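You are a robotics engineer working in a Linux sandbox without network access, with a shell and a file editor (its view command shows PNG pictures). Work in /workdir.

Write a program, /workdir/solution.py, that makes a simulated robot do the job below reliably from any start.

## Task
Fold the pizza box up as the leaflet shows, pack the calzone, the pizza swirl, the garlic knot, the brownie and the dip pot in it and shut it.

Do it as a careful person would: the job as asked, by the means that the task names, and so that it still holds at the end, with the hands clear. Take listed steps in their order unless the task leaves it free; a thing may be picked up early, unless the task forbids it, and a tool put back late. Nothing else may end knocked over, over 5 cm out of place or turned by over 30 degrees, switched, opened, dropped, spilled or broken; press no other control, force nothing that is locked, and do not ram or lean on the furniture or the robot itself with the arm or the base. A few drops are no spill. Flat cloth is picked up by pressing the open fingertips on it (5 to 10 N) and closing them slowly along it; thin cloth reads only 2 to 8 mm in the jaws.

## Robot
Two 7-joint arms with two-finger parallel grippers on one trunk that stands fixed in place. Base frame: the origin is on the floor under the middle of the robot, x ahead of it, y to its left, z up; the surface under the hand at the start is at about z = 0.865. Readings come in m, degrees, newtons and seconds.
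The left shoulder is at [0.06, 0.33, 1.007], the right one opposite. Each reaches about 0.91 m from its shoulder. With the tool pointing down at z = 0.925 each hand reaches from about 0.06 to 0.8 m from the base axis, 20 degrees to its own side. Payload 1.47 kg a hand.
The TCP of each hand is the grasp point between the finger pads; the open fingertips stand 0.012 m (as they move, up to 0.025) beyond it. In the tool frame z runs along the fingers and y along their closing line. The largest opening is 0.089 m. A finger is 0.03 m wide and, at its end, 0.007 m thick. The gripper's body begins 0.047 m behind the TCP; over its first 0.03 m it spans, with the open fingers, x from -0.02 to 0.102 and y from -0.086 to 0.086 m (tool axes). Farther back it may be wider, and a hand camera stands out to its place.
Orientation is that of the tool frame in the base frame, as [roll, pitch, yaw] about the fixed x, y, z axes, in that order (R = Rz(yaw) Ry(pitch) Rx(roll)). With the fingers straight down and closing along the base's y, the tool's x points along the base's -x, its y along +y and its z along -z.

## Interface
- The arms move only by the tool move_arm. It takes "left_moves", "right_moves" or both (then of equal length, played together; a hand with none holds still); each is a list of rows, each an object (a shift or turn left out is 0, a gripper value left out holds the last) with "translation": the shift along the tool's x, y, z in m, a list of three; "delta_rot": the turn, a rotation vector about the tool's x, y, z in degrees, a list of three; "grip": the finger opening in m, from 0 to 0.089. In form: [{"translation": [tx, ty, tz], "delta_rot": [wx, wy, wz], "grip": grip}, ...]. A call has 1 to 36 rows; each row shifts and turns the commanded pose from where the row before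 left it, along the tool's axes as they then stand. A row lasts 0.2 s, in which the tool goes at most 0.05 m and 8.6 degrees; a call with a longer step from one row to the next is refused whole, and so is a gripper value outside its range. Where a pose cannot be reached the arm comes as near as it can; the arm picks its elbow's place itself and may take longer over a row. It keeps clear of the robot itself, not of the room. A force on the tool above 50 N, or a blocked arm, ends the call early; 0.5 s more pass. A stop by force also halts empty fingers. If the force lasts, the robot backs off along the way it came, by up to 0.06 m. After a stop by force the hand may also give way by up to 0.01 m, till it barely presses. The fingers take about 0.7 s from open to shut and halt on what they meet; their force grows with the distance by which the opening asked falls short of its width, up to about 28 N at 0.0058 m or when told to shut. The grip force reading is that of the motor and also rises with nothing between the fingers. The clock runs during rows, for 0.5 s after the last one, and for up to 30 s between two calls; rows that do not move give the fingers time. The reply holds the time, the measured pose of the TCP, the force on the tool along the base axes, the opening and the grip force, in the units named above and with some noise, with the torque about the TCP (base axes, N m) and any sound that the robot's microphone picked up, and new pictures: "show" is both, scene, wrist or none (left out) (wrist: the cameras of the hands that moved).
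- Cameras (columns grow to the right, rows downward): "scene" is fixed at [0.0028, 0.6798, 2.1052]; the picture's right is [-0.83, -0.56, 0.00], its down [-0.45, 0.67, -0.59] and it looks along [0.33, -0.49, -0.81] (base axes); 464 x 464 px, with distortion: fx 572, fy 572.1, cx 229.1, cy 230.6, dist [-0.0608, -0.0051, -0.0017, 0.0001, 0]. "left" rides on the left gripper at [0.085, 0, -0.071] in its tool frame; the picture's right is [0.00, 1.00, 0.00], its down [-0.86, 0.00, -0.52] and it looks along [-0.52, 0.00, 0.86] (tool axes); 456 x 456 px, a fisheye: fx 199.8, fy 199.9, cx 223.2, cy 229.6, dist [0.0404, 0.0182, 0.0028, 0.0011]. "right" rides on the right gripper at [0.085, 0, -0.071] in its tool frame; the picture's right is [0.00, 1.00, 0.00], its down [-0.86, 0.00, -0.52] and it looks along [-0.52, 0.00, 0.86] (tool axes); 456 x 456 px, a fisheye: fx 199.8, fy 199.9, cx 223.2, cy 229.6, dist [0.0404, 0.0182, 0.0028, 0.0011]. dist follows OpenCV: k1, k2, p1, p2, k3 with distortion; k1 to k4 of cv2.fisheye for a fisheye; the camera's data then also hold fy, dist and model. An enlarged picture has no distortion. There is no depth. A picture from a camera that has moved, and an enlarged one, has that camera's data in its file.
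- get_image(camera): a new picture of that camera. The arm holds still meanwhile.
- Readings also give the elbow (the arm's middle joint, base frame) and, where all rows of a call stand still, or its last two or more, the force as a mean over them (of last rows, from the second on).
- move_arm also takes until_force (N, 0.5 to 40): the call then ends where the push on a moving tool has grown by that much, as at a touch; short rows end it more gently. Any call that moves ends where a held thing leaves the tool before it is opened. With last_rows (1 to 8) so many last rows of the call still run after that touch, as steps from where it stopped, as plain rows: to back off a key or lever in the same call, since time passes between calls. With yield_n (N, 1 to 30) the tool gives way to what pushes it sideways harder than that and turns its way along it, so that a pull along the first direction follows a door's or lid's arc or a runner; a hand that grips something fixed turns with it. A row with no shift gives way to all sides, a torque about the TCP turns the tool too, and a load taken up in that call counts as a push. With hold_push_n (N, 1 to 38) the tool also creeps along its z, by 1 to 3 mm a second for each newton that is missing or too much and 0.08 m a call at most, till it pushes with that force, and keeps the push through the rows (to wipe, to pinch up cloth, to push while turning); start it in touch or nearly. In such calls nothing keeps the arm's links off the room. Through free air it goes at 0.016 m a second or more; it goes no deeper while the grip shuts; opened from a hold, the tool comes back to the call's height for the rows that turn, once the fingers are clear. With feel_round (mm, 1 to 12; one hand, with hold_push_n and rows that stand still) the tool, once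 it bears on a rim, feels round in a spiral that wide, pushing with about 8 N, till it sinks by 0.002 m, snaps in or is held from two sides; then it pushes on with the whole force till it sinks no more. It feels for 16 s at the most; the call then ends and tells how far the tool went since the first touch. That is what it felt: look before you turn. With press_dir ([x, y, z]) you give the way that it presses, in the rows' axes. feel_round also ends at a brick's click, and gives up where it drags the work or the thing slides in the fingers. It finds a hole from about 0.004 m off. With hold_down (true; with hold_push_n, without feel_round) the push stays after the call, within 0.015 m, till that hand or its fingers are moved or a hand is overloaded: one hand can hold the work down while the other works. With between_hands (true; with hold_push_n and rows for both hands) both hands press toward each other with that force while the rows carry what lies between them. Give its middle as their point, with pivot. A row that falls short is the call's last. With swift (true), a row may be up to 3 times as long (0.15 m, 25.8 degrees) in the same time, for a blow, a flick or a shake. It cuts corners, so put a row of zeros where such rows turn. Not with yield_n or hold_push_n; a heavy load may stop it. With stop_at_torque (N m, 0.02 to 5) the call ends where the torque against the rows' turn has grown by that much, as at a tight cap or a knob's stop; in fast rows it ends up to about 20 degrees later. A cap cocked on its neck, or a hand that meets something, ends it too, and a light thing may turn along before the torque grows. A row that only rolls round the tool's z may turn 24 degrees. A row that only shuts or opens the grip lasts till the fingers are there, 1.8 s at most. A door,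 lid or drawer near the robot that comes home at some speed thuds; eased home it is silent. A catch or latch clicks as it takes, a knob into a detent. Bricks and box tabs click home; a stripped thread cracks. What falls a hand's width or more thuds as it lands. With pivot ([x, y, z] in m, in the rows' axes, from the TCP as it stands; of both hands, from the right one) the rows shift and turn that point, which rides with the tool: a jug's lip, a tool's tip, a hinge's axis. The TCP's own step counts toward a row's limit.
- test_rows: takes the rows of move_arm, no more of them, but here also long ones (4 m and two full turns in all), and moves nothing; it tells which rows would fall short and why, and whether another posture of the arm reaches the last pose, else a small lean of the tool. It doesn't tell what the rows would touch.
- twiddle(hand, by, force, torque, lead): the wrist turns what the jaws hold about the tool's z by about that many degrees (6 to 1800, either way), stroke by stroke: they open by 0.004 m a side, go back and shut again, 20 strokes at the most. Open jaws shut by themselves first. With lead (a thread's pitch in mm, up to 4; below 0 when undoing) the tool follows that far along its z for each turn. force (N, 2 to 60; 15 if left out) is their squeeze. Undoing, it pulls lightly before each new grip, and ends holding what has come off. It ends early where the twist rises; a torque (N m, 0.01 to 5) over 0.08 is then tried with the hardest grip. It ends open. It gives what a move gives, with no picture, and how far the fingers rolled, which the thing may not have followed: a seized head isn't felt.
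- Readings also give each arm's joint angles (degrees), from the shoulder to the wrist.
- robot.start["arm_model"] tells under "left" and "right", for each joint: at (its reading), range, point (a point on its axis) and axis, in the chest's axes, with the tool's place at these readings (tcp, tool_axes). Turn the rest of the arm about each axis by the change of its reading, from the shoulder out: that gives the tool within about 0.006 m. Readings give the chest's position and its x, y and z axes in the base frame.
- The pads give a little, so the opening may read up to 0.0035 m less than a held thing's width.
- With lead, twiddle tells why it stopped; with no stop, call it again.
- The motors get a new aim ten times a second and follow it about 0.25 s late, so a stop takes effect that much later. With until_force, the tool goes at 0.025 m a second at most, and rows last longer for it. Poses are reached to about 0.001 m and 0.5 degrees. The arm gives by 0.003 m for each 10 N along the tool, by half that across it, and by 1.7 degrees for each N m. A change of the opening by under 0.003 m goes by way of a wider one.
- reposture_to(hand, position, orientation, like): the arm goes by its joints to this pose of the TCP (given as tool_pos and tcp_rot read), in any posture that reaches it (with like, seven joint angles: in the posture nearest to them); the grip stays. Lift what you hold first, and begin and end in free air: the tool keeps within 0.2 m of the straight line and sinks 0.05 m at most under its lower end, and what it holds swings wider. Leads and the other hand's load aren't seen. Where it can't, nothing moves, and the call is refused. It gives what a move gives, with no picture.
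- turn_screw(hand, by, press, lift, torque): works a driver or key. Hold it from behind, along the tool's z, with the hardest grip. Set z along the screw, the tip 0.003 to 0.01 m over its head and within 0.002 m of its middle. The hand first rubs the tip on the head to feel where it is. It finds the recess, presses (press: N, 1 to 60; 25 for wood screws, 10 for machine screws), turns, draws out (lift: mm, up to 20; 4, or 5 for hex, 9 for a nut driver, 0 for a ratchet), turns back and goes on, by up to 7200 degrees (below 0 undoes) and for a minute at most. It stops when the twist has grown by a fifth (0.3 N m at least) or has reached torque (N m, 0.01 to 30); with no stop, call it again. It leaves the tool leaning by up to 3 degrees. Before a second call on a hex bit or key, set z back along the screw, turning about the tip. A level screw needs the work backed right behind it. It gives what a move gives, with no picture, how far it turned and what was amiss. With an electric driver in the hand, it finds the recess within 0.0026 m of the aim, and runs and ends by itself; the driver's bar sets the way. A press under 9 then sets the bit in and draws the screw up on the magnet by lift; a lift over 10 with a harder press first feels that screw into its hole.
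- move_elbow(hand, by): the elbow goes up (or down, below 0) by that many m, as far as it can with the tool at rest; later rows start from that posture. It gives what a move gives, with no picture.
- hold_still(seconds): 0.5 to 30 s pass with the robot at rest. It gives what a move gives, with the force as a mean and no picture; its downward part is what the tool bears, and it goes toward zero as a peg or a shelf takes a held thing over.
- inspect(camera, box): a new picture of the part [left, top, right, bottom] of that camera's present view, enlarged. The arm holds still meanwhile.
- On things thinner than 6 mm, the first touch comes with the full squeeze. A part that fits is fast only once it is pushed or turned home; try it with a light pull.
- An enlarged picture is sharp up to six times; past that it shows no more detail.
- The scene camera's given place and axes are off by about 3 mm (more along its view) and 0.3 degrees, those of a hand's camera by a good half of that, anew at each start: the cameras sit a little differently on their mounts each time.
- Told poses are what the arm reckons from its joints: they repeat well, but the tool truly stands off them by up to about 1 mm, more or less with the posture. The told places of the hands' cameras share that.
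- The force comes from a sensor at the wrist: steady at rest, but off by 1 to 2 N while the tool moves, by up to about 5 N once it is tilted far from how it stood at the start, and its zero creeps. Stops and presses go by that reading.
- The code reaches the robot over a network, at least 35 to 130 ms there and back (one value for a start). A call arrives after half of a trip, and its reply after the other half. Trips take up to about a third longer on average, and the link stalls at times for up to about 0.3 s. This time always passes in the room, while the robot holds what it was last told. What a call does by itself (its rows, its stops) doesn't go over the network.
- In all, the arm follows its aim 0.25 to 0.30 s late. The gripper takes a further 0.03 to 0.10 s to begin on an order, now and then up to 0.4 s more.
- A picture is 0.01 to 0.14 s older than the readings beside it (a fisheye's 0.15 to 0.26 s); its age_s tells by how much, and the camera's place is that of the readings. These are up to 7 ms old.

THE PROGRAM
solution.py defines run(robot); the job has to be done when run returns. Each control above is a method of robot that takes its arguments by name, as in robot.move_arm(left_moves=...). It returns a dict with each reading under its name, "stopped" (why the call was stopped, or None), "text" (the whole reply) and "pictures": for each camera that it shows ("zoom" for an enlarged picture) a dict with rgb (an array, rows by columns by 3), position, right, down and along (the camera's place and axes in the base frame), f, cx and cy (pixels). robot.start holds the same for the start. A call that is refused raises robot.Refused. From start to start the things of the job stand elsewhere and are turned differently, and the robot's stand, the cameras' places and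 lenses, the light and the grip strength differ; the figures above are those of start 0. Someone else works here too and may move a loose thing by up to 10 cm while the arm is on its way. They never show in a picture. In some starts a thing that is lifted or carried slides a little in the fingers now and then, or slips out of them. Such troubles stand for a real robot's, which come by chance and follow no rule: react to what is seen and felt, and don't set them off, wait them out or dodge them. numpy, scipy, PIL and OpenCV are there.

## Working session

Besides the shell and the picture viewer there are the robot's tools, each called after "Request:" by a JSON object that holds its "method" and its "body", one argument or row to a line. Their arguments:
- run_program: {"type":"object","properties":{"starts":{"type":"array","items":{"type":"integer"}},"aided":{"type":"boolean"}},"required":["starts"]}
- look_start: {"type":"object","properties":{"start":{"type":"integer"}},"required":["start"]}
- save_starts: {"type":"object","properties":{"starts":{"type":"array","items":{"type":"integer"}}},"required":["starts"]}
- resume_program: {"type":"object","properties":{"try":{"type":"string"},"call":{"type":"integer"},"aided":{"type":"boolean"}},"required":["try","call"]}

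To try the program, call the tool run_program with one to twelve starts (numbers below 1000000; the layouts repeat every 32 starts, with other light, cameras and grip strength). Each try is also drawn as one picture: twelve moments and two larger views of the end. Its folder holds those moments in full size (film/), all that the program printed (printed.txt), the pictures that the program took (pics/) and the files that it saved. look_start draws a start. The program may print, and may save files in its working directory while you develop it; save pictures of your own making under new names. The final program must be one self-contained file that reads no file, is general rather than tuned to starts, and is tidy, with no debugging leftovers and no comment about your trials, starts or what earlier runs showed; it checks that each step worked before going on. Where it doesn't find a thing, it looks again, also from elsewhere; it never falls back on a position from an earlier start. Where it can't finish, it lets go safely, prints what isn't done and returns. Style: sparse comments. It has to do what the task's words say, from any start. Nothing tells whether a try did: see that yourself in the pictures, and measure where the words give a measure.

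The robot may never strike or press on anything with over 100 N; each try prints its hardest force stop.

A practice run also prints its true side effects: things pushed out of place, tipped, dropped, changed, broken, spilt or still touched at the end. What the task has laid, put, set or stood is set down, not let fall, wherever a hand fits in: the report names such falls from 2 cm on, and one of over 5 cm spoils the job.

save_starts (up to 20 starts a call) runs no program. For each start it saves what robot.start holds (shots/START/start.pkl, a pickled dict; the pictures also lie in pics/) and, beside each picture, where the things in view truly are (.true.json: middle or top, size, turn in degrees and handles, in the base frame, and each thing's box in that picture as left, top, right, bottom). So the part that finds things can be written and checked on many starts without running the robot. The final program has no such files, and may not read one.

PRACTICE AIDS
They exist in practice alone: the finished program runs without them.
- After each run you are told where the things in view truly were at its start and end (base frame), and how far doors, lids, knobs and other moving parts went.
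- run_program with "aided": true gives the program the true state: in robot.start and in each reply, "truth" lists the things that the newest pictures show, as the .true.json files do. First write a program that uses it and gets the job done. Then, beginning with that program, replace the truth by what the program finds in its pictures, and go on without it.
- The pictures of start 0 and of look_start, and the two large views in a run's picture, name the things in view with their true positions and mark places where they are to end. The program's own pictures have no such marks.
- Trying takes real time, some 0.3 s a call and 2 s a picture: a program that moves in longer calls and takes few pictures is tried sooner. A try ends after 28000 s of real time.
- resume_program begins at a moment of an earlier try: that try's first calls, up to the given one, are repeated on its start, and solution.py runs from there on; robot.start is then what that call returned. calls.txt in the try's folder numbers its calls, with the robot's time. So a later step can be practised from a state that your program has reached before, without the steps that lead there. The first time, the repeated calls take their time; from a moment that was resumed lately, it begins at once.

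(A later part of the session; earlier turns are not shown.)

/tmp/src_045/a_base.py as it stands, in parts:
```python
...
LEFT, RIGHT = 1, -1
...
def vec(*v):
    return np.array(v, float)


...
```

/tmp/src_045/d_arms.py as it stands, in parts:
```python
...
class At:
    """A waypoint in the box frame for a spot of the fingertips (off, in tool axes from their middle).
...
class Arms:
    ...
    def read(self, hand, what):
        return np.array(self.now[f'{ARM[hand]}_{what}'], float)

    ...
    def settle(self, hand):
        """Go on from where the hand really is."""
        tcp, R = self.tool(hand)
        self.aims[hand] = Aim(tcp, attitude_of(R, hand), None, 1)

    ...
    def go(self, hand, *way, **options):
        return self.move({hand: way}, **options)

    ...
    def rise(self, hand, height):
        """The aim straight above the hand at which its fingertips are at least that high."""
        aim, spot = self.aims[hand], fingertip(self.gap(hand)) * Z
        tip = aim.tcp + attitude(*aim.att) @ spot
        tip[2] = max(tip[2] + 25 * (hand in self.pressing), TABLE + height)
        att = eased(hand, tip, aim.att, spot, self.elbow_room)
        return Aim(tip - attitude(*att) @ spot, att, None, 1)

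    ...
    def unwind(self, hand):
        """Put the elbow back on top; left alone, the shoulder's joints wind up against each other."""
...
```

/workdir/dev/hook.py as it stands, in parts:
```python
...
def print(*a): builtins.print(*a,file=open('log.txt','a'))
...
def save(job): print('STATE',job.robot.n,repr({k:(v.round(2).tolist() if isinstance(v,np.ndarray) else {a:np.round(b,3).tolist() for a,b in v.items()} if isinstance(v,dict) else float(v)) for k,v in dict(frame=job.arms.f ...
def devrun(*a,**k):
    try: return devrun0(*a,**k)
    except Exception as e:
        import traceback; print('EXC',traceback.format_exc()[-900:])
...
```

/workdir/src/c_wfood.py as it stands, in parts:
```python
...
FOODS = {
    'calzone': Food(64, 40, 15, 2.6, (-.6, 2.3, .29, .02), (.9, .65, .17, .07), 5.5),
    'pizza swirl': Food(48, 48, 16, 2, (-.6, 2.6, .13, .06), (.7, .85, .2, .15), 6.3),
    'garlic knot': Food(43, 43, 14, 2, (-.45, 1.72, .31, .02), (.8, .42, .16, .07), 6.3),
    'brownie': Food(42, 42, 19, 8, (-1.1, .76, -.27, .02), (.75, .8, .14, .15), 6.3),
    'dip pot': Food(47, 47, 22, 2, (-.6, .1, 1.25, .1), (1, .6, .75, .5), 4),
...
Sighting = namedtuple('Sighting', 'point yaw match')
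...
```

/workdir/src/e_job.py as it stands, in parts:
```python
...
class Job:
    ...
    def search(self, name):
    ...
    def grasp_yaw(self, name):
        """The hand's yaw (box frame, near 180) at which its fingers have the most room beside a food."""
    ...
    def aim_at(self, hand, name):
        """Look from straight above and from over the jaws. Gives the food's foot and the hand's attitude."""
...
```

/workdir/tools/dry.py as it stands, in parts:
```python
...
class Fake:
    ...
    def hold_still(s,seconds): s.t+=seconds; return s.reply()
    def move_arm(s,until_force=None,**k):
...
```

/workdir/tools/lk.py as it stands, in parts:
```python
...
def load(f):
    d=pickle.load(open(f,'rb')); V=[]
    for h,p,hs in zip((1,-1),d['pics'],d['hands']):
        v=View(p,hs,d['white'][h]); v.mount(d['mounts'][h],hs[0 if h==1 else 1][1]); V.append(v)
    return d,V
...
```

```bash
cd /workdir && python3 -c "
import pickle
d=pickle.load(open('runs/049_start9/spy251.pkl','rb'))
print(d['T']['calzone']); print(d['T']['brownie']); print(d['T']['garlic knot'])
"; ./st 049_start23 12 24 170 | grep -v STATE | sed -n 11,24p; cat rs; grep -n STATE runs/049_start9/log.txt | cut -c1-30
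```

```text
{'name': 'calzone', 'centre': [0.486, -0.101, 0.879], 'size': [0.07, 0.041, 0.022], 'yaw': 90.0, 'tilt': 0, 'foot_top_z': [0.868, 0.89]}
{'name': 'brownie', 'centre': [0.436, -0.067, 0.878], 'size': [0.042, 0.042, 0.02], 'yaw': -90.0, 'tilt': 0, 'foot_top_z': [0.868, 0.888]}
{'name': 'garlic knot', 'centre': [0.436, -0.139, 0.879], 'size': [0.043, 0.043, 0.022], 'yaw': -86.0, 'tilt': 0, 'foot_top_z': [0.868, 0.89]}
#145 t406 L(-1,414,37)a(202,0,0)F(0,0,0)g53f0.1 box(0,-1,0) cal(-2,408,23)
#146 t408 L(-4,413,12)a(203,0,0)F(0,0,0)g53f0.1 box(0,-1,0) cal(-2,408,23) !! touch 
#147 t409 L(-3,414,14)a(203,0,0)F(0,0,0)g47f0.0 box(0,-1,0) cal(-3,411,23)
#148 t410 L(-3,414,15)a(203,0,0)F(0,0,0)g43f0.0 box(0,-1,0) cal(-4,412,23)
#149 t412 L(-3,414,15)a(203,0,0)F(0,0,0)g39f1.3 box(0,-1,0) cal(-4,413,23)
#150 t414 L(-3,414,15)a(203,0,0)F(0,0,0)g38f0.6 box(0,-1,0) cal(-4,413,23) !! stopped in row 2 (left hand): the held thing left the tool
#151 t415 L(-3,414,15)a(203,0,0)F(0,0,0)g38f0.0 R(-9,-233,201)a(-180,0,0)F(0,0,0)g60f0.0 box(0,-1,0) cal(-4,414,23)
#152 t416 L(-3,414,15)a(203,0,0)F(0,0,0)g32f14.3 R(-9,-234,201)a(-180,0,0)F(0,0,0)g60f0.1 box(0,-1,0) cal(-4,413,23)t1
#153 t417 L(-3,414,17)a(203,0,0)F(1,0,0)g38f0.0 box(0,-1,0) cal(-4,413,23) !! stopped in row 2 (left hand): the held thing left the tool
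#154 t418 L(-3,415,16)a(203,0,0)F(0,0,0)g35f1.5 R(-9,-234,201)a(-180,0,0)F(0,0,0)g60f0.2 box(0,-1,0) cal(-3,414,23)
#155 t419 L(-3,415,16)a(203,0,0)F(0,0,0)g35f1.3 R(-9,-233,201)a(-180,0,0)F(0,0,0)g60f0.0 box(0,-1,0) cal(-3,414,23)
#156 t422 L(1,136,50)a(270,0,0)F(0,0,0)g35f1.6 box(0,-1,0) cal(1,135,58)t1
GLANCE 6 [-0.8 -1.1 -0.1] 0.73
#158 t424 L(3,1,64)a(270,-4,5)F(0,0,0)g35f1.2 box(0,-1,0) cal(3,1,72)t7
#!/bin/bash
# ./rs run_start call first last [tries] [extra angles dict]: build a dev solution that goes on from that STATE line
S=$(grep "^STATE $2 " /workdir/runs/$1/log.txt | tail -1 | cut -d' ' -f3-)
/workdir/mk "S=$S; S['angles'].update(${6:-dict()}); devrun(robot,$3,$4,S,${5:-3})"
5:STATE 4 {'frame': [505.88, -
19:STATE 17 {'frame': [507.19,
27:STATE 24 {'frame': [484.12,
40:STATE 36 {'frame': [485.88,
54:STATE 49 {'frame': [484.12,
68:STATE 62 {'frame': [482.81,
76:STATE 69 {'frame': [435.44,
82:STATE 74 {'frame': [435.5, 
96:STATE 87 {'frame': [435.94,
109:STATE 99 {'frame': [437.25
122:STATE 111 {'frame': [438.5
130:STATE 118 {'frame': [480.8
145:STATE 132 {'frame': [480.8
175:STATE 159 {'frame': [480.8
200:STATE 181 {'frame': [480.8
224:STATE 202 {'frame': [480.8
252:STATE 227 {'frame': [480.8
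276:STATE 248 {'frame': [480.8
281:STATE 251 {'frame': [480.8
302:STATE 271 {'frame': [477.8
```

```bash
cd /workdir && cat > tools/grips2.py <<'E'
import re,sys,pickle,glob
import numpy as np
W={'calz':34.5,'pizz':41.7,'garl':36.7,'brow':35.7}
rows=[]
for d in sorted(glob.glob(f'runs/{sys.argv[1]}_start*')):
    try: J=pickle.load(open(d+'/joints.pkl','rb'))
    except: continue
    L=[l for l in open(d+'/log.txt').read().split('\n')]
    k=-1;cur=None;on=False
    for l in L:
        if l.startswith('#'): k+=1
        if l.startswith('=='): cur=l[15:19] if 'pack the' in l else None; on=False
        elif cur in W and l.startswith('AIM'): on='None' not in l;n=0
        elif on and l.startswith('#'):
            n+=1
            if 3<=n<=6:
                h={'L':'left','R':'right'}[re.search(r' ([LR])\(',l)[1]]
                tgt=W[cur]+4.3*(6-n)
                rows.append((n,cur,round(tgt,1),round(J[k-1][h+'_finger_gap']*1000-tgt,1),round(J[k][h+'_finger_gap']*1000-tgt,1),J[k][h+'_finger_force'],round(J[k]['time_s']-J[k-1]['time_s'],1),(re.search(r'in row \d',l) or [''])[0]))
for n in (4,5,6):
    print(n)
    for r in sorted([r for r in rows if r[0]==n],key=lambda r:r[6]): print(' ',r[1][0],*r[3:7],r[7][-1:],end=' |')
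    print()
E
python3 tools/grips2.py 049
```

```text
4
  g 3.9 -0.1 0.1 1.0  |  b 3.8 -0.2 0.0 1.0  |  c 3.8 -0.2 0.0 1.0  |  p 4.2 0.2 0.0 1.0  |  g 3.9 -0.1 0.2 1.0  |  b 3.6 -0.4 0.2 1.0  |  c 4.3 0.1 0.0 1.0  |  b 4.3 -0.1 0.0 1.0  |  g 4.0 -0.2 1.0 1.0  |  p 3.7 -0.3 0.1 1.0  |  g 4.7 -0.7 0.1 1.0  |  b 3.6 -0.4 0.2 1.0  |  b 4.5 -0.4 0.0 1.0  |  b 4.2 0.3 0.0 1.0  |  c 3.6 -0.3 0.0 1.1  |  g 3.9 -0.1 0.0 1.1  |  b 3.8 0.2 0.4 1.1  |  c 3.8 -0.2 0.1 1.1  |  p 3.8 -0.1 0.0 1.1  |  g 3.8 -0.1 0.1 1.1  |  c 4.6 -0.3 0.2 1.2  |  p 4.4 -0.3 0.1 1.2  |  c 4.4 -0.2 0.1 1.2  |  p 4.0 0.1 0.1 1.2  |  b 4.5 -0.3 0.1 1.2  |  p 4.4 -0.3 0.1 1.2  |  p 4.1 0.1 0.0 1.2  |  g 3.9 -0.1 0.1 1.2  |  b 4.9 -0.3 0.0 1.2  |  c 4.4 -0.3 0.0 1.2  |  c 4.1 0.1 0.1 1.2  |  c 4.1 0.1 0.0 1.2  |  p 4.6 0.5 0.0 1.2  |  p 4.1 0.3 0.1 1.3  |  g 4.0 -0.2 0.0 1.3  |  c 4.5 -0.7 0.1 1.3  |  g 4.2 0.2 0.2 1.3  |  c 4.8 -0.2 0.1 1.3  |  p 4.2 0.2 0.0 1.3  |  g 4.9 -0.4 0.2 1.3  |  b 4.5 -0.7 0.0 2.1  |
5
  p 4.0 0.0 0.5 1.0  |  g 4.2 0.6 0.7 1.0  |  c 4.1 0.4 0.8 1.0  |  c 3.6 0.4 0.8 1.0  |  c 4.0 0.1 0.0 1.0  |  p 4.0 0.4 0.8 1.0  |  g 3.6 0.0 0.7 1.0  |  b 3.6 0.3 1.2 1.0  |  p 4.8 0.0 0.6 1.0  |  g 3.9 0.3 0.9 1.0  |  c 4.1 -2.5 2.9 1.2  |  g 4.2 0.2 0.4 1.2  |  c 4.4 0.1 1.1 1.2  |  p 4.5 -0.5 0.9 1.2  |  c 4.4 -0.1 1.3 1.3  |  b 4.2 0.3 1.3 1.3  |  g 4.1 -0.3 0.5 1.3  |  p 4.0 0.4 1.0 1.3  |  b 4.1 -0.9 1.3 1.4  |  b 3.9 -0.7 1.0 1.4  |  g 4.2 -1.0 1.3 1.4  |  b 3.9 -1.5 1.2 1.4  |  b 3.9 -1.3 1.3 1.4  |  c 4.0 -0.4 0.9 1.6  |  p 4.4 0.4 1.1 1.6 2 |  b 4.5 0.1 1.9 1.6 2 |  g 4.2 0.9 0.1 1.7 2 |  p 4.6 4.9 0.0 1.7 2 |  g 4.1 -0.4 0.9 1.7 2 |  b 4.0 0.0 1.3 1.7 2 |  p 4.5 1.5 0.1 1.8 2 |  b 4.0 0.5 0.4 1.8  |  p 4.4 0.4 0.5 1.8 2 |  c 4.1 0.5 1.6 1.8 2 |  p 4.2 0.9 0.1 1.8 2 |  c 4.1 0.8 0.4 1.8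 2 |  b 4.6 -0.1 0.6 1.8 2 |  c 4.0 0.3 1.1 2.0 2 |  g 4.5 -0.1 0.7 2.0  |  g 4.2 1.0 0.6 2.0 2 |  c 4.4 -0.4 1.6 2.2  |
6
  p 5.8 0.5 2.0 1.0  |  p 4.7 0.8 1.9 1.0  |  p 4.7 -0.1 2.9 1.0  |  b 2.8 0.3 3.2 1.0  |  c 4.6 1.4 3.1 1.1  |  b 4.4 1.2 2.0 1.1  |  c 4.8 0.8 3.2 1.1  |  p 4.3 -1.2 3.2 1.2  |  b 4.8 1.0 2.8 1.2  |  c 4.4 -0.7 1.8 1.2  |  p 4.7 -1.0 2.3 1.2  |  p 4.3 -0.9 3.3 1.2  |  g 4.9 -1.2 4.1 1.3  |  p 9.2 1.2 1.9 1.3  |  c 4.7 1.1 3.4 1.3  |  p 4.7 1.1 2.6 1.3  |  g 4.5 0.9 2.9 1.3  |  g 3.3 0.9 2.8 1.3  |  g 4.2 0.6 3.1 1.3  |  b 4.6 0.6 2.4 1.3  |  p 3.8 -0.4 3.0 1.3  |  c 3.9 4.3 0.0 1.6 2 |  b 3.6 3.2 1.1 1.6 2 |  c 3.9 0.7 1.7 1.6 2 |  g 5.3 2.6 0.1 1.6 2 |  b 3.4 0.8 1.8 1.7 2 |  c 1.8 1.1 3.5 1.7 2 |  g 5.2 0.9 2.6 1.7 2 |  b 4.6 1.1 2.8 1.7 2 |  b 4.3 1.1 1.6 1.7 2 |  c 4.4 0.8 1.8 1.7 2 |  g 4.3 0.4 1.3 1.7 2 |  b 3.0 0.7 2.1 1.7 2 |  c 5.1 1.1 1.4 1.7 2 |  g 4.6 1.6 4.0 1.7 2 |  b 4.2 0.6 1.7 1.7 2 |  c 4.7 1.9 0.1 1.8 2 |  p 5.2 -0.1 2.8 1.9  |  c 4.2 3.3 0.6 2.0 2 |  g 3.9 1.4 3.0 2.0 2 |  g 4.0 0.9 3.0 2.0  |
```

```bash
cd /workdir && S=$(grep "^STATE 132 " runs/049_start9/log.txt | tail -1 | cut -d' ' -f3-) && cat > dev/exp_grip.py <<E
def run(robot):
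    S=$S
    job=devrun(robot,50,50,S)
    arms=job.arms; job.robot.item='brownie'
    job.search('brownie'); foot,att=job.aim_at(LEFT,'brownie')
    def rd(r): return f"{r['time_s']%10:.2f}:{r['left_finger_gap']*1000:.1f}/{r['left_finger_force']:.1f}"
    r=robot.test_rows(left_moves=[{}]); print(list(r),r['text'][:300])
    def trace(n=4):
        o=[]
        for _ in range(n): o.append(rd(robot.hold_still(seconds=.5)))
        return ' '.join(o)
    def cmd(rows,**k):
        t=robot.hold_still(seconds=.5)['time_s']
        r=robot.move_arm(left_moves=[{} if g is None else {'grip':g/1000} for g in rows],**k)
        print(rows,f"dt{r['time_s']-t:.2f}",rd(r),'STOP' if r['stopped'] else '',trace())
    print('air')
    for rows in ([55],[50.7],[46.4,46.4],[44.4],[55],[36],[55],[36,36],[55]): cmd(rows)
    arms.now=robot.hold_still(seconds=.5); arms.settle(LEFT)
    arms.go(LEFT,At((*foot[:2],45),att,55),At((*foot[:2],16),att,55,rows=6))
    print('food')
    for k in range(3):
        for rows in ([48.6],[44.3],[40],[35.7],[55]): cmd(rows)
    for k in range(3):
        for rows in ([36.5],[55]): cmd(rows)
    for k in range(3):
        for rows in ([45],[36.5],[55]): cmd(rows)
E
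./mk dev/exp_grip.py
```

```text
(no output)
```

Request:
{"method": "resume_program", "body": {
  "try": "049_start9",
  "call": 132,
  "aided": true
}}

```text
start 9: the program ran to its end; ended at 660 s after 244 calls; force stops 0; side effects: none; picture: runs/050_start9/film.png
truly, at the start (base frame, m): pizza box middle [0.507, -0.07, 0.866], turned -82.0 degrees; calzone middle [0.394, 0.334, 0.888], turned 3.0 degrees; pizza box inside top [0.509, -0.07, 0.868], turned -82.0 degrees; pizza swirl middle [0.434, 0.18, 0.886], turned -87.0 degrees; garlic knot middle [0.352, 0.182, 0.888], turned -87.0 degrees; brownie middle [0.353, 0.26, 0.887], turned -87.0 degrees; dip pot middle [0.435, 0.26, 0.888], turned -87.0 degrees; pizza box front wall middle [0.392, -0.087, 0.866], turned to -0.0 degrees (shut 90.0, open 0.0); pizza box left side middle [0.491, 0.039, 0.866], turned to 0.0 degrees (shut 90.0, open 0.0); pizza box wall top middle [0.365, -0.091, 0.866], turned to -0.0 degrees (shut 90.0, open 0.0); pizza box left front ear middle [0.375, 0.022, 0.866], turned to -0.0 degrees (shut 90.0, open 0.0); pizza box inner wall middle [0.339, -0.095, 0.866], turned to 0.0 degrees (shut 90.0, open 0.0); pizza box right side middle [0.523, -0.18, 0.866], turned to 0.0 degrees (shut 90.0, open 0.0); pizza box back wall middle [0.622, -0.054, 0.866], turned to -0.0 degrees (shut 90.0, open 0.0); pizza box right front ear middle [0.407, -0.197, 0.866], turned to -0.0 degrees (shut 90.0, open 0.0); pizza box left back ear middle [0.605, 0.056, 0.866], turned to 0.0 degrees (shut 90.0, open 0.0)
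truly, at the end (base frame, m): pizza box middle [0.481, -0.102, 0.866], turned -90.0 degrees; calzone middle [0.394, 0.334, 0.888], turned 3.0 degrees; pizza box inside top [0.483, -0.102, 0.868], turned -90.0 degrees; pizza swirl middle [0.434, 0.18, 0.886], turned -87.0 degrees; garlic knot middle [0.352, 0.182, 0.888], turned -87.0 degrees; brownie middle [0.354, 0.258, 0.887], turned -87.0 degrees; dip pot middle [0.435, 0.26, 0.888], turned -87.0 degrees; serving board middle [0.393, 0.26, 0.871], turned -91.0 degrees; pizza box right side middle [0.481, -0.188, 0.891], turned to 90.9 degrees (shut 90.0, open 0.0); pizza box right back ear middle [0.569, -0.161, 0.89], turned to 90.3 degrees (shut 90.0, open 0.0); slice of bread middle [0.645, 0.29, 0.893], turned -80.0 degrees; pizza box right lid wing middle [0.686, -0.183, 0.948], turned to 92.0 degrees (shut 90.0, open 0.0); pizza box left side middle [0.481, -0.015, 0.891], turned to 90.1 degrees (shut 90.0, open 0.0); pizza box wall top middle [0.393, -0.102, 0.915], turned to 84.4 degrees (shut 90.0, open 0.0); pizza box left front ear middle [0.393, -0.045, 0.89], turned to 89.6 degrees (shut 90.0, open 0.0); pizza box inner wall middle [0.397, -0.102, 0.892], turned to 94.7 degrees (shut 90.0, open 0.0)
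truly, parts that move: pizza box front wall turns from 90 (shut) to 0 (open) degrees: -0 at the start, -0 to 90.3 on the way, 89.4 at the end; pizza box left side turns from 90 (shut) to 0 (open) degrees: 0 at the start, 0 to 158.6 on the way, 90.1 at the end; pizza box wall top turns from 90 (shut) to 0 (open) degrees: -0 at the start, -0 to 90.3 on the way, 84.4 at the end; pizza box left front ear turns from 90 (shut) to 0 (open) degrees: -0 at the start, -71.6 to 154.9 on the way, 89.6 at the end; pizza box inner wall turns from 90 (shut) to 0 (open) degrees: 0 at the start, 0 to 109.9 on the way, 94.7 at the end; pizza box right side turns from 90 (shut) to 0 (open) degrees: 0 at the start, 0 to 156.6 on the way, 90.9 at the end; pizza box back wall turns from 90 (shut) to 0 (open) degrees: -0 at the start, -0.4 to 84.7 on the way, 28.5 at the end; pizza box right front ear turns from 90 (shut) to 0 (open) degrees: -0 at the start, -64.7 to 159.3 on the way, 89.6 at the end
```

```bash
cd /workdir && grep -v '^STATE\|^#' runs/050_start9/log.txt | cut -c1-330
```

```text
END {'calzone': ('(-87,436,23)', 0), 'pizza swirl': ('(-47,282,21)', 0), 'garlic knot': ('(-129,284,23)', 0), 'brownie': ('(-128,362,22)', 0), 'dip pot': ('(-46,362,23)', 0)} {'Ls': 90, 'Rs': 91, 'LF': 90, 'RF': 90, 'LB': 88, 'RB': 90, 'wt': 84, 'Lw': 95, 'Rw': 92}
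SPY 3 gar0.77(-1,1) dip0.76(0,-1) bro0.71(1,1) cal0.70(1,1) piz0.52(0,-2)
SPY 5 gar0.77(-2,-1) bro0.75(-1,-2) cal0.70(-3,-2)
SPY 7 bro0.76(2,0) cal0.59(3,1) gar0.58(2,2) dip0.58(-1,-1)
AIM (array([-128.1,  361.5,    8.4]), (np.float64(182.94), 0, 0))
['stopped', 'text', 'every row is in reach', 'truth', 'pictures'] every row is in reach
air
[55] dt1.00 7.10:54.8/0.1  8.20:54.8/0.1 9.30:54.8/0.1 0.40:54.8/0.0 1.50:54.8/0.1
[50.7] dt1.10 3.70:50.8/0.0  4.80:50.8/0.0 5.90:50.8/0.1 7.00:50.8/0.1 8.10:50.8/0.1
[46.4, 46.4] dt1.30 0.50:45.9/0.1  1.60:45.9/0.0 2.70:45.9/0.1 3.80:45.9/0.0 4.90:45.9/0.1
[44.4] dt1.40 7.40:43.9/0.2  8.50:43.9/0.1 9.60:43.9/0.2 0.80:43.9/0.1 1.90:43.9/0.0
[55] dt1.00 4.00:54.8/0.1  5.10:54.8/0.1 6.20:54.8/0.0 7.40:54.8/0.1 8.40:54.8/0.1
[36] dt1.00 0.60:36.0/0.0  1.70:36.0/0.1 2.90:36.0/0.0 4.00:36.0/0.1 5.10:36.0/0.0
[55] dt1.00 7.20:54.8/0.1  8.30:54.8/0.0 9.40:54.8/0.1 0.60:54.8/0.1 1.70:54.8/0.1
[36, 36] dt1.20 4.00:36.0/0.0  5.10:36.0/0.1 6.30:36.0/0.0 7.40:36.0/0.1 8.50:36.0/0.0
[55] dt1.00 0.60:54.8/0.1  1.70:54.8/0.1 2.90:54.8/0.0 3.90:54.8/0.1 5.20:54.8/0.0
food
[48.6] dt1.00 0.60:48.8/0.0  1.80:48.8/0.1 2.90:48.8/0.2 4.00:48.8/0.0 5.10:48.8/0.0
[44.3] dt1.00 7.20:43.9/0.1  8.40:43.9/0.0 9.50:43.9/0.1 0.60:43.9/0.1 1.70:43.9/0.1
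[40] dt0.80 3.60:39.3/9.1  4.80:43.6/0.6 5.90:39.9/0.7 7.00:39.9/0.9 8.10:39.9/1.0
[35.7] dt1.70 0.90:36.3/1.9 STOP 2.00:36.3/1.2 3.10:36.3/1.6 4.20:36.3/1.0 5.30:36.3/1.5
[55] dt1.00 7.40:55.1/0.1  8.60:55.1/0.2 9.70:55.1/0.2 0.80:55.1/0.1 1.90:55.1/0.0
[48.6] dt1.10 4.10:48.5/0.1  5.20:48.5/0.0 6.30:48.5/0.0 7.40:48.5/0.1 8.50:48.5/0.1
[44.3] dt1.10 0.70:44.6/0.1  1.80:44.6/0.0 2.90:44.6/0.1 4.00:44.6/0.1 5.10:44.6/0.1
[40] dt1.10 7.30:40.3/0.1  8.40:40.3/0.1 9.50:40.3/0.1 0.60:40.3/0.0 1.70:40.3/0.1
[35.7] dt1.90 4.70:36.0/1.5  5.80:36.0/1.5 6.90:36.0/1.8 8.00:36.0/1.5 9.10:36.0/1.0
[55] dt1.10 1.30:54.8/0.0  2.40:54.8/0.1 3.50:54.8/0.0 4.60:54.8/0.0 5.70:54.8/0.2
[48.6] dt1.10 7.90:48.8/0.1  9.00:48.8/0.1 0.10:48.8/0.0 1.20:48.8/0.0 2.30:48.8/0.0
[44.3] dt0.80 4.20:43.9/0.0  5.40:43.9/0.0 6.50:43.9/0.1 7.60:43.9/0.0 8.70:43.9/0.0
[40] dt1.20 1.00:39.9/0.0  2.10:39.9/0.0 3.20:39.9/0.0 4.40:39.9/0.1 5.50:39.9/0.2
[35.7] dt1.20 7.80:35.6/1.5  8.90:35.6/1.4 0.00:35.6/1.6 1.20:35.6/1.8 2.30:35.6/2.3
[55] dt1.00 4.60:54.5/0.0  5.80:54.5/0.1 6.90:54.5/0.0 8.00:54.5/0.0 9.10:54.5/0.1
[36.5] dt1.90 2.10:37.3/1.3 STOP 3.20:37.3/1.1 4.30:37.3/0.9 5.40:37.3/1.3 6.50:37.3/1.0
[55] dt1.10 8.70:55.1/0.0  9.80:55.1/0.1 0.90:55.1/0.0 2.00:55.1/0.1 3.10:55.1/0.1
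[36.5] dt1.10 5.30:36.3/1.5  6.40:36.3/1.4 7.50:36.3/1.1 8.60:36.3/1.5 9.70:36.3/1.2
[55] dt1.30 2.10:54.5/0.0  3.20:54.5/0.0 4.30:54.5/0.0 5.40:54.5/0.1 6.50:54.5/0.0
[36.5] dt1.10 8.70:37.0/1.1  9.80:37.0/1.1 0.90:37.0/1.1 2.00:37.0/0.8 3.10:37.0/0.5
[55] dt1.10 5.30:54.8/0.0  6.40:54.8/0.0 7.50:54.8/0.0 8.60:54.8/0.0 9.70:54.8/0.0
[45] dt1.10 1.90:44.9/0.1  3.00:44.9/0.1 4.10:44.9/0.1 5.20:44.9/0.1 6.30:44.9/0.0
[36.5] dt1.30 8.70:36.0/1.1  9.80:36.3/1.3 0.90:36.3/1.2 2.00:36.3/0.8 3.20:36.3/1.6
[55] dt1.10 5.40:55.1/0.1  6.50:55.1/0.0 7.60:55.1/0.0 8.70:55.1/0.2 9.80:55.1/0.1
[45] dt1.10 2.00:45.2/0.0  3.10:45.2/0.0 4.20:45.2/0.0 5.30:45.2/0.1 6.40:45.2/0.2
[36.5] dt1.10 8.60:37.0/0.9  9.70:37.0/0.9 0.80:37.0/0.9 1.90:37.0/1.2 3.00:37.0/1.7
[55] dt1.00 5.20:54.5/0.1  6.40:54.5/0.0 7.50:54.5/0.1 8.60:54.5/0.2 9.70:54.5/0.1
[45] dt1.00 1.80:44.6/0.1  2.90:44.6/0.0 4.00:44.6/0.1 5.10:44.6/0.1 6.30:44.6/0.1
[36.5] dt1.20 8.60:35.6/1.4  9.70:35.6/1.2 0.80:35.6/2.0 2.00:35.6/1.7 3.10:35.6/1.5
[55] dt1.00 5.20:54.5/0.1  6.30:54.5/0.2 7.50:54.5/0.1 8.60:54.5/0.1 9.70:54.5/0.0
```

```bash
cd /workdir && S=$(grep "^STATE 132 " runs/049_start9/log.txt | tail -1 | cut -d' ' -f3-) && cat > dev/exp_grip.py <<E
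def run(robot):
    S=$S
    job=devrun(robot,50,50,S)
    arms=job.arms; job.robot.item='brownie'
    job.search('brownie'); foot,att=job.aim_at(LEFT,'brownie')
    r=robot.get_image(camera='scene'); print(list(r),r['text'][:300])
    def rd(r,t): return f"{r['time_s']-t:.1f}:{r['left_finger_gap']*1000:.1f}/{r['left_finger_force']:.1f}"
    def cmd(g,n=0):
        t=robot.hold_still(seconds=.5)['time_s']
        r=robot.move_arm(left_moves=[{'grip':g/1000,'translation':[0,0,.0006*(1 if n else -1)]}])
        o=[rd(r,t)+('STOP' if r['stopped'] else '')]
        for _ in range(n): o.append(rd(robot.get_image(camera='scene'),t))
        if n: print(g,*o)
    arms.go(LEFT,At((*foot[:2],45),att,55),At((*foot[:2],16),att,55,rows=6))
    if 'left_finger_gap' not in r: return
    for k in range(8):
        cmd(36,12); cmd(55)
    for k in range(8):
        cmd(38,12); cmd(42.5)
E
./mk dev/exp_grip.py
```

```text
(no output)
```

Request:
{"method": "resume_program", "body": {
  "try": "049_start9",
  "call": 132
}}

```text
start 9: the program ran to its end; ended at 396 s after 9 calls; force stops 0; side effects: none; picture: runs/051_start9/film.png
truly, at the start (base frame, m): pizza box middle [0.507, -0.07, 0.866], turned -82.0 degrees; calzone middle [0.394, 0.334, 0.888], turned 3.0 degrees; pizza box inside top [0.509, -0.07, 0.868], turned -82.0 degrees; pizza swirl middle [0.434, 0.18, 0.886], turned -87.0 degrees; garlic knot middle [0.352, 0.182, 0.888], turned -87.0 degrees; brownie middle [0.353, 0.26, 0.887], turned -87.0 degrees; dip pot middle [0.435, 0.26, 0.888], turned -87.0 degrees; pizza box front wall middle [0.392, -0.087, 0.866], turned to -0.0 degrees (shut 90.0, open 0.0); pizza box left side middle [0.491, 0.039, 0.866], turned to 0.0 degrees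 (shut 90.0, open 0.0); pizza box wall top middle [0.365, -0.091, 0.866], turned to -0.0 degrees (shut 90.0, open 0.0); pizza box left front ear middle [0.375, 0.022, 0.866], turned to -0.0 degrees (shut 90.0, open 0.0); pizza box inner wall middle [0.339, -0.095, 0.866], turned to 0.0 degrees (shut 90.0, open 0.0); pizza box right side middle [0.523, -0.18, 0.866], turned to 0.0 degrees (shut 90.0, open 0.0); pizza box back wall middle [0.622, -0.054, 0.866], turned to -0.0 degrees (shut 90.0, open 0.0); pizza box right front ear middle [0.407, -0.197, 0.866], turned to -0.0 degrees (shut 90.0, open 0.0); pizza box left back ear middle [0.605, 0.056, 0.866], turned to 0.0 degrees (shut 90.0, open 0.0)
truly, at the end (base frame, m): pizza box middle [0.481, -0.102, 0.866], turned -90.0 degrees; calzone middle [0.394, 0.334, 0.888], turned 3.0 degrees; pizza box inside top [0.483, -0.102, 0.868], turned -90.0 degrees; pizza swirl middle [0.434, 0.18, 0.886], turned -87.0 degrees; garlic knot middle [0.352, 0.182, 0.888], turned -87.0 degrees; brownie middle [0.353, 0.26, 0.887], turned -87.0 degrees; dip pot middle [0.435, 0.26, 0.888], turned -87.0 degrees; serving board middle [0.393, 0.26, 0.871], turned -91.0 degrees; pizza box right side middle [0.481, -0.188, 0.891], turned to 90.9 degrees (shut 90.0, open 0.0); pizza box right back ear middle [0.569, -0.161, 0.89], turned to 90.3 degrees (shut 90.0, open 0.0); slice of bread middle [0.645, 0.29, 0.893], turned -80.0 degrees; pizza box right lid wing middle [0.686, -0.183, 0.948], turned to 92.0 degrees (shut 90.0, open 0.0); pizza box wall top middle [0.393, -0.102, 0.915], turned to 84.4 degrees (shut 90.0, open 0.0); pizza box left side middle [0.481, -0.015, 0.891], turned to 90.1 degrees (shut 90.0, open 0.0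); pizza box left front ear middle [0.393, -0.045, 0.89], turned to 89.6 degrees (shut 90.0, open 0.0); pizza box inner wall middle [0.397, -0.102, 0.892], turned to 94.7 degrees (shut 90.0, open 0.0)
truly, parts that move: pizza box front wall turns from 90 (shut) to 0 (open) degrees: -0 at the start, -0 to 89.4 on the way, 89.4 at the end; pizza box left side turns from 90 (shut) to 0 (open) degrees: 0 at the start, 0 to 90.1 on the way, 90.1 at the end; pizza box wall top turns from 90 (shut) to 0 (open) degrees: -0 at the start, -0 to 84.4 on the way, 84.4 at the end; pizza box left front ear turns from 90 (shut) to 0 (open) degrees: -0 at the start, -0 to 89.6 on the way, 89.6 at the end; pizza box inner wall turns from 90 (shut) to 0 (open) degrees: 0 at the start, 0 to 94.7 on the way, 94.7 at the end; pizza box right side turns from 90 (shut) to 0 (open) degrees: 0 at the start, 0 to 90.9 on the way, 90.9 at the end; pizza box back wall turns from 90 (shut) to 0 (open) degrees: -0 at the start, -0 to 28.5 on the way, 28.5 at the end; pizza box right front ear turns from 90 (shut) to 0 (open) degrees: -0 at the start, -0 to -0 on the way, -0 at the end
```

```bash
cd /workdir && grep -v '^STATE\|^#' runs/051_start9/log.txt | cut -c1-430 | tail -3
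```

```text
SPY 7 bro0.75 cal0.58 gar0.58 dip0.55
AIM (array([-127.1,  362.6,   12.3]), (np.float64(181.44), 0, 0))
['stopped', 'text', 'taken', 'pictures'] taken
```

```bash
cd /workdir && S=$(grep "^STATE 132 " runs/049_start9/log.txt | tail -1 | cut -d' ' -f3-) && cat > dev/exp_grip.py <<E
def run(robot):
    S=$S
    job=devrun(robot,50,50,S)
    arms=job.arms; job.robot.item='brownie'
    job.search('brownie'); foot,att=job.aim_at(LEFT,'brownie')
    def rd(r,t): return f"{r['time_s']-t:.1f}:{r['left_finger_gap']*1000:.1f}/{r['left_finger_force']:.1f}"
    out=[]
    def cmd(g,n=0):
        t=robot.hold_still(seconds=.5)['time_s']
        r=robot.move_arm(left_moves=[{'grip':g/1000,'translation':[0,0,.0006*(1 if n else -1)]}])
        o=[rd(r,t)+('STOP' if r['stopped'] else '')]
        P=[robot.get_image(camera='left')['pictures']['left']['rgb'][180:330,130:320].copy() for _ in range(n)]
        r=robot.hold_still(seconds=.5); o.append(rd(r,t))
        if n: print(g,*o); out.append((g,r['left_finger_gap']*1000,P)); pickle.dump(out,open('trace.pkl','wb'))
    arms.go(LEFT,At((*foot[:2],45),att,55),At((*foot[:2],16),att,55,rows=6))
    for g in (50,45,50,55): cmd(g,2)
    for k in range(9):
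        cmd(36,14); cmd(55)
    for k in range(9):
        cmd(38,14); cmd(42.5)
E
./mk dev/exp_grip.py
```

```text
(no output)
```

Request:
{"method": "resume_program", "body": {
  "try": "049_start9",
  "call": 132
}}

```text
start 9: the program ran to its end; ended at 565 s after 388 calls; force stops 0; side effects: baking board is still touched; picture: runs/052_start9/film.png
truly, at the start (base frame, m): pizza box middle [0.507, -0.07, 0.866], turned -82.0 degrees; calzone middle [0.394, 0.334, 0.888], turned 3.0 degrees; pizza box inside top [0.509, -0.07, 0.868], turned -82.0 degrees; pizza swirl middle [0.434, 0.18, 0.886], turned -87.0 degrees; garlic knot middle [0.352, 0.182, 0.888], turned -87.0 degrees; brownie middle [0.353, 0.26, 0.887], turned -87.0 degrees; dip pot middle [0.435, 0.26, 0.888], turned -87.0 degrees; pizza box front wall middle [0.392, -0.087, 0.866], turned to -0.0 degrees (shut 90.0, open 0.0); pizza box left side middle [0.491, 0.039, 0.866], turned to 0.0 degrees (shut 90.0, open 0.0); pizza box wall top middle [0.365, -0.091, 0.866], turned to -0.0 degrees (shut 90.0, open 0.0); pizza box left front ear middle [0.375, 0.022, 0.866], turned to -0.0 degrees (shut 90.0, open 0.0); pizza box inner wall middle [0.339, -0.095, 0.866], turned to 0.0 degrees (shut 90.0, open 0.0); pizza box right side middle [0.523, -0.18, 0.866], turned to 0.0 degrees (shut 90.0, open 0.0); pizza box back wall middle [0.622, -0.054, 0.866], turned to -0.0 degrees (shut 90.0, open 0.0); pizza box right front ear middle [0.407, -0.197, 0.866], turned to -0.0 degrees (shut 90.0, open 0.0); pizza box left back ear middle [0.605, 0.056, 0.866], turned to 0.0 degrees (shut 90.0, open 0.0)
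truly, at the end (base frame, m): pizza box middle [0.481, -0.102, 0.866], turned -90.0 degrees; calzone middle [0.394, 0.334, 0.888], turned 3.0 degrees; pizza box inside top [0.483, -0.102, 0.868], turned -90.0 degrees; pizza swirl middle [0.434, 0.179, 0.886], turned -87.0 degrees; garlic knot middle [0.352, 0.182, 0.888], turned -87.0 degrees; brownie middle [0.357, 0.259, 0.887], turned -86.0 degrees; dip pot middle [0.435, 0.259, 0.888], turned -87.0 degrees; serving board middle [0.393, 0.26, 0.871], turned -91.0 degrees; pizza box right side middle [0.481, -0.188, 0.891], turned to 90.9 degrees (shut 90.0, open 0.0); pizza box right back ear middle [0.569, -0.161, 0.89], turned to 90.3 degrees (shut 90.0, open 0.0); slice of bread middle [0.645, 0.29, 0.893], turned -80.0 degrees; pizza box right lid wing middle [0.686, -0.183, 0.948], turned to 92.0 degrees (shut 90.0, open 0.0); pizza box wall top middle [0.393, -0.102, 0.915], turned to 84.4 degrees (shut 90.0, open 0.0); pizza box left side middle [0.481, -0.015, 0.891], turned to 90.1 degrees (shut 90.0, open 0.0); pizza box inner wall middle [0.397, -0.102, 0.892], turned to 94.7 degrees (shut 90.0, open 0.0); pizza box front wall middle [0.389, -0.102, 0.891], turned to 89.4 degrees (shut 90.0, open 0.0)
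truly, parts that move: pizza box front wall turns from 90 (shut) to 0 (open) degrees: -0 at the start, -0 to 89.4 on the way, 89.4 at the end; pizza box left side turns from 90 (shut) to 0 (open) degrees: 0 at the start, 0 to 90.1 on the way, 90.1 at the end; pizza box wall top turns from 90 (shut) to 0 (open) degrees: -0 at the start, -0 to 84.4 on the way, 84.4 at the end; pizza box left front ear turns from 90 (shut) to 0 (open) degrees: -0 at the start, -0 to 89.6 on the way, 89.6 at the end; pizza box inner wall turns from 90 (shut) to 0 (open) degrees: 0 at the start, 0 to 94.7 on the way, 94.7 at the end; pizza box right side turns from 90 (shut) to 0 (open) degrees: 0 at the start, 0 to 90.9 on the way, 90.9 at the end; pizza box back wall turns from 90 (shut) to 0 (open) degrees: -0 at the start, -0 to 28.5 on the way, 28.5 at the end; pizza box right front ear turns from 90 (shut) to 0 (open) degrees: -0 at the start, -0 to -0 on the way, -0 at the end
```

```bash
cd /workdir && grep -v '^STATE\|^#' runs/052_start9/log.txt | cut -c1-100 | tail -22 | paste - - - && python3 -c "
import pickle,numpy as np
from PIL import Image
T=pickle.load(open('runs/052_start9/trace.pkl','rb'))
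im=np.concatenate([np.concatenate([t[2][-1] for t in T[:3]],1),np.concatenate([t[2][-1] for t in T[3:6]],1)],0)
Image.fromarray(im).resize((1140,600)).save('view/t.png')"
```

```text
50 1.0:50.2/0.1 2.4:50.2/0.0	45 0.9:44.9/0.1 2.2:44.9/0.0	50 1.1:50.2/0.1 2.4:50.2/0.0
55 1.1:54.8/0.0 2.4:54.8/0.1	36 1.0:37.3/2.9 3.9:37.3/3.2	36 1.3:37.0/3.8 4.0:37.0/4.1
36 1.3:37.3/3.9 3.9:37.3/3.4	36 1.3:37.3/3.4 4.0:37.3/3.7	36 1.5:37.0/3.9 4.2:36.3/4.5
36 1.3:35.6/4.9 4.0:35.6/4.6	36 1.5:37.0/4.0 4.2:37.0/4.0	36 1.9:32.0/15.1 4.6:36.0/2.4
36 1.3:37.0/2.2 4.1:37.0/1.6	38 1.0:38.0/1.5 3.7:38.0/1.0	38 1.6:37.3/2.3 4.4:38.0/0.5
38 1.6:38.0/1.3 4.3:38.0/0.5	38 1.1:37.0/1.8 3.8:37.0/1.7	38 1.7:37.3/2.6 4.4:37.3/1.7
38 1.6:37.6/1.5 4.3:37.6/2.0	38 1.6:38.0/0.3 4.4:38.0/1.3	38 1.7:37.6/2.3 4.4:37.6/1.9
38 1.6:37.3/2.1 4.3:37.3/2.0		
```

View /workdir/view/t.png

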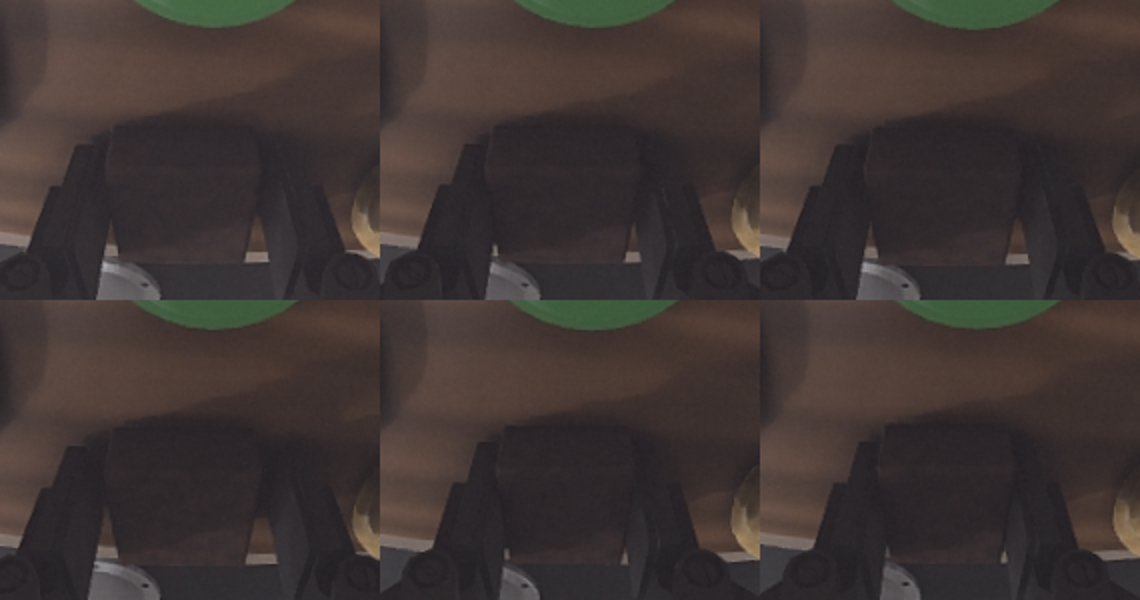

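```bash
cd /workdir && python3 -c "
import pickle,numpy as np,cv2
T=pickle.load(open('runs/052_start9/trace.pkl','rb'))
def edge(p):
    g=cv2.GaussianBlur(p.astype(np.float32)[...,0],(0,0),.7)
    xs=[]
    for r in range(100,122):
        row=g[r,5:60]; thr=(row[:6].mean()+row.min())/2
        i=np.argmax(row<thr); xs.append(i-(thr-row[i])/(row[i-1]-row[i]+1e-6))
    return np.mean(xs)
E=[(t[1],edge(t[2][-1])) for t in T]
c=np.polyfit([e[1] for e in E],[e[0] for e in E],1); print(c,np.std([np.polyval(c,e[1])-e[0] for e in E]))
for t in T[4:]: print(t[0],' '.join(f'{np.polyval(c,edge(p)):.1f}' for p in t[2]),'|',round(t[1],1))
"
```

```text
[-1.11121257 64.32371604] 0.20261982602957826
36 37.3 37.3 37.3 37.3 37.2 37.3 37.2 37.3 37.3 37.3 37.3 37.3 37.3 37.2 | 37.3
36 36.8 36.7 36.8 36.7 36.8 36.8 36.7 36.7 36.7 36.7 36.7 36.7 36.7 36.7 | 37.0
36 37.1 37.1 37.1 37.1 37.1 37.1 37.1 37.1 37.1 37.1 37.1 37.1 37.1 37.1 | 37.3
36 37.3 37.3 37.3 37.3 37.3 37.3 37.3 37.3 37.3 37.3 37.3 37.3 37.3 37.3 | 37.3
36 36.6 36.6 36.6 36.5 36.6 36.6 36.6 36.6 36.6 36.6 36.6 36.5 36.5 36.6 | 36.3
36 35.3 35.3 35.3 35.3 35.3 35.3 35.3 35.3 35.4 35.4 35.3 35.3 35.3 35.3 | 35.6
36 36.6 36.6 36.6 36.7 36.7 36.6 36.6 36.6 36.7 36.6 36.7 36.7 36.6 36.7 | 37.0
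36 33.8 30.9 37.1 36.8 36.2 36.1 36.0 36.0 36.0 35.9 35.9 35.9 35.9 35.9 | 36.0
36 36.8 36.8 36.8 36.7 36.8 36.7 36.8 36.7 36.7 36.7 36.7 36.7 36.7 36.7 | 37.0
38 38.3 38.3 38.3 38.3 38.3 38.3 38.3 38.3 38.3 38.3 38.2 38.3 38.3 38.3 | 38.0
38 37.6 37.5 37.5 37.5 41.1 41.0 41.3 38.3 38.0 38.1 38.2 38.2 38.2 38.2 | 38.0
38 38.2 38.3 38.2 38.2 38.3 38.3 38.3 38.2 38.3 38.3 38.3 38.3 38.3 38.3 | 38.0
38 37.0 37.0 37.0 37.0 37.0 37.0 37.0 37.0 37.0 37.0 37.0 37.0 37.0 37.0 | 37.0
38 37.7 37.4 37.3 37.3 37.4 37.3 37.4 37.4 37.3 37.4 37.4 37.4 37.4 37.4 | 37.3
38 37.9 37.8 37.8 37.8 37.8 37.8 37.8 37.8 37.8 37.8 37.8 37.8 37.8 37.8 | 37.6
38 38.3 38.3 38.3 38.3 38.3 38.3 38.3 38.3 38.3 38.3 38.3 38.3 38.3 38.3 | 38.0
38 38.0 37.8 37.8 37.8 37.8 37.8 37.7 37.8 37.8 37.8 37.7 37.8 37.8 37.8 | 37.6
38 37.6 37.4 37.4 37.4 37.4 37.4 37.3 37.3 37.3 37.3 37.4 37.3 37.3 37.3 | 37.3
```

```bash
cd /workdir && cat > dev/exp_grip2.py <<'E'
STRAT=[(13,6.3,0),(13,8.5,0),(13,4.3,0),(13,6.3,1),(3,6.3,0),(13,2.8,0),(22,6.3,0),(3,4.3,0)]
BOX=[(507,-70),(530,-27),(454,-167),(561,-266),(497,-105),(513,-164),(528,-212),(443,-174)]
def run(robot):
    job=Job(robot); arms=job.arms; T={t['name']:t for t in robot.start['truth']}
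    idx=int(np.linalg.norm(np.array(BOX)-np.array(T['pizza box']['centre'][:2])*1000,axis=1).argmin())
    arms.go(RIGHT,At((330,-330,260),(-180,0,0),60))
    job.food={n:Sighting(vec(*T[n]['centre'])*1000,T[n]['yaw'],1) for n in FOODS}
    for fi,name in enumerate(list(FOODS)[:4]):
        s=(idx+2*fi)%8; wide,d,mv=STRAT[s]; food=FOODS[name]; p=job.food[name].point; att=(job.grasp_yaw(name),0,0)
        arms.go(LEFT,arms.rise(LEFT,80),At((*p[:2],80),att,food.width+13)); arms.unwind(LEFT)
        arms.go(LEFT,At((*p[:2],17),att,food.width+13,rows=6))
        o=[]
        for k in range(25):
            t=robot.move_arm(left_moves=[{'grip':(food.width+wide)/1000},{'translation':[0,.001*(1 if k==0 else 2*(-1)**k),0]}])
            if t['stopped']: t=robot.move_arm(left_moves=[{'translation':[0,.001*(1 if k==0 else 2*(-1)**k),0]}])
            r=robot.move_arm(left_moves=[{'grip':(food.width-d)/1000,**({'translation':[0,0,.0004*(-1)**k]} if mv else {})}])
            q=robot.hold_still(seconds=.5)
            o.append((r['time_s']-t['time_s'],bool(r['stopped']),r['left_finger_gap']*1000-food.width+d,r['left_finger_force'],q['left_finger_gap']*1000-food.width+d,q['left_finger_force']))
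        pickle.dump((s,name,o),open(f'g{fi}.pkl','wb'))
        arms.now=robot.move_arm(left_moves=[{'grip':(food.width+13)/1000}]); arms.settle(LEFT)
    arms.go(LEFT,arms.rise(LEFT,120))
E
./mk dev/exp_grip2.py; python3 -c "
import pickle,glob
for s in (9,31,0,23,1,4,6,22):
    d=pickle.load(open(f'dev/layouts.pkl','rb'))
    print(s,d[s][0] if s in d or isinstance(d,list) else None)
" | cut -c1-100
```

```text
9 [507. -70.   8.]
31 [530. -27.   8.]
0 [ 454. -167.    4.]
23 [ 561. -266.  -15.]
1 [ 497. -105.    9.]
4 [ 513. -164.  -17.]
6 [ 528. -212.    7.]
22 [ 443. -174.    6.]
```

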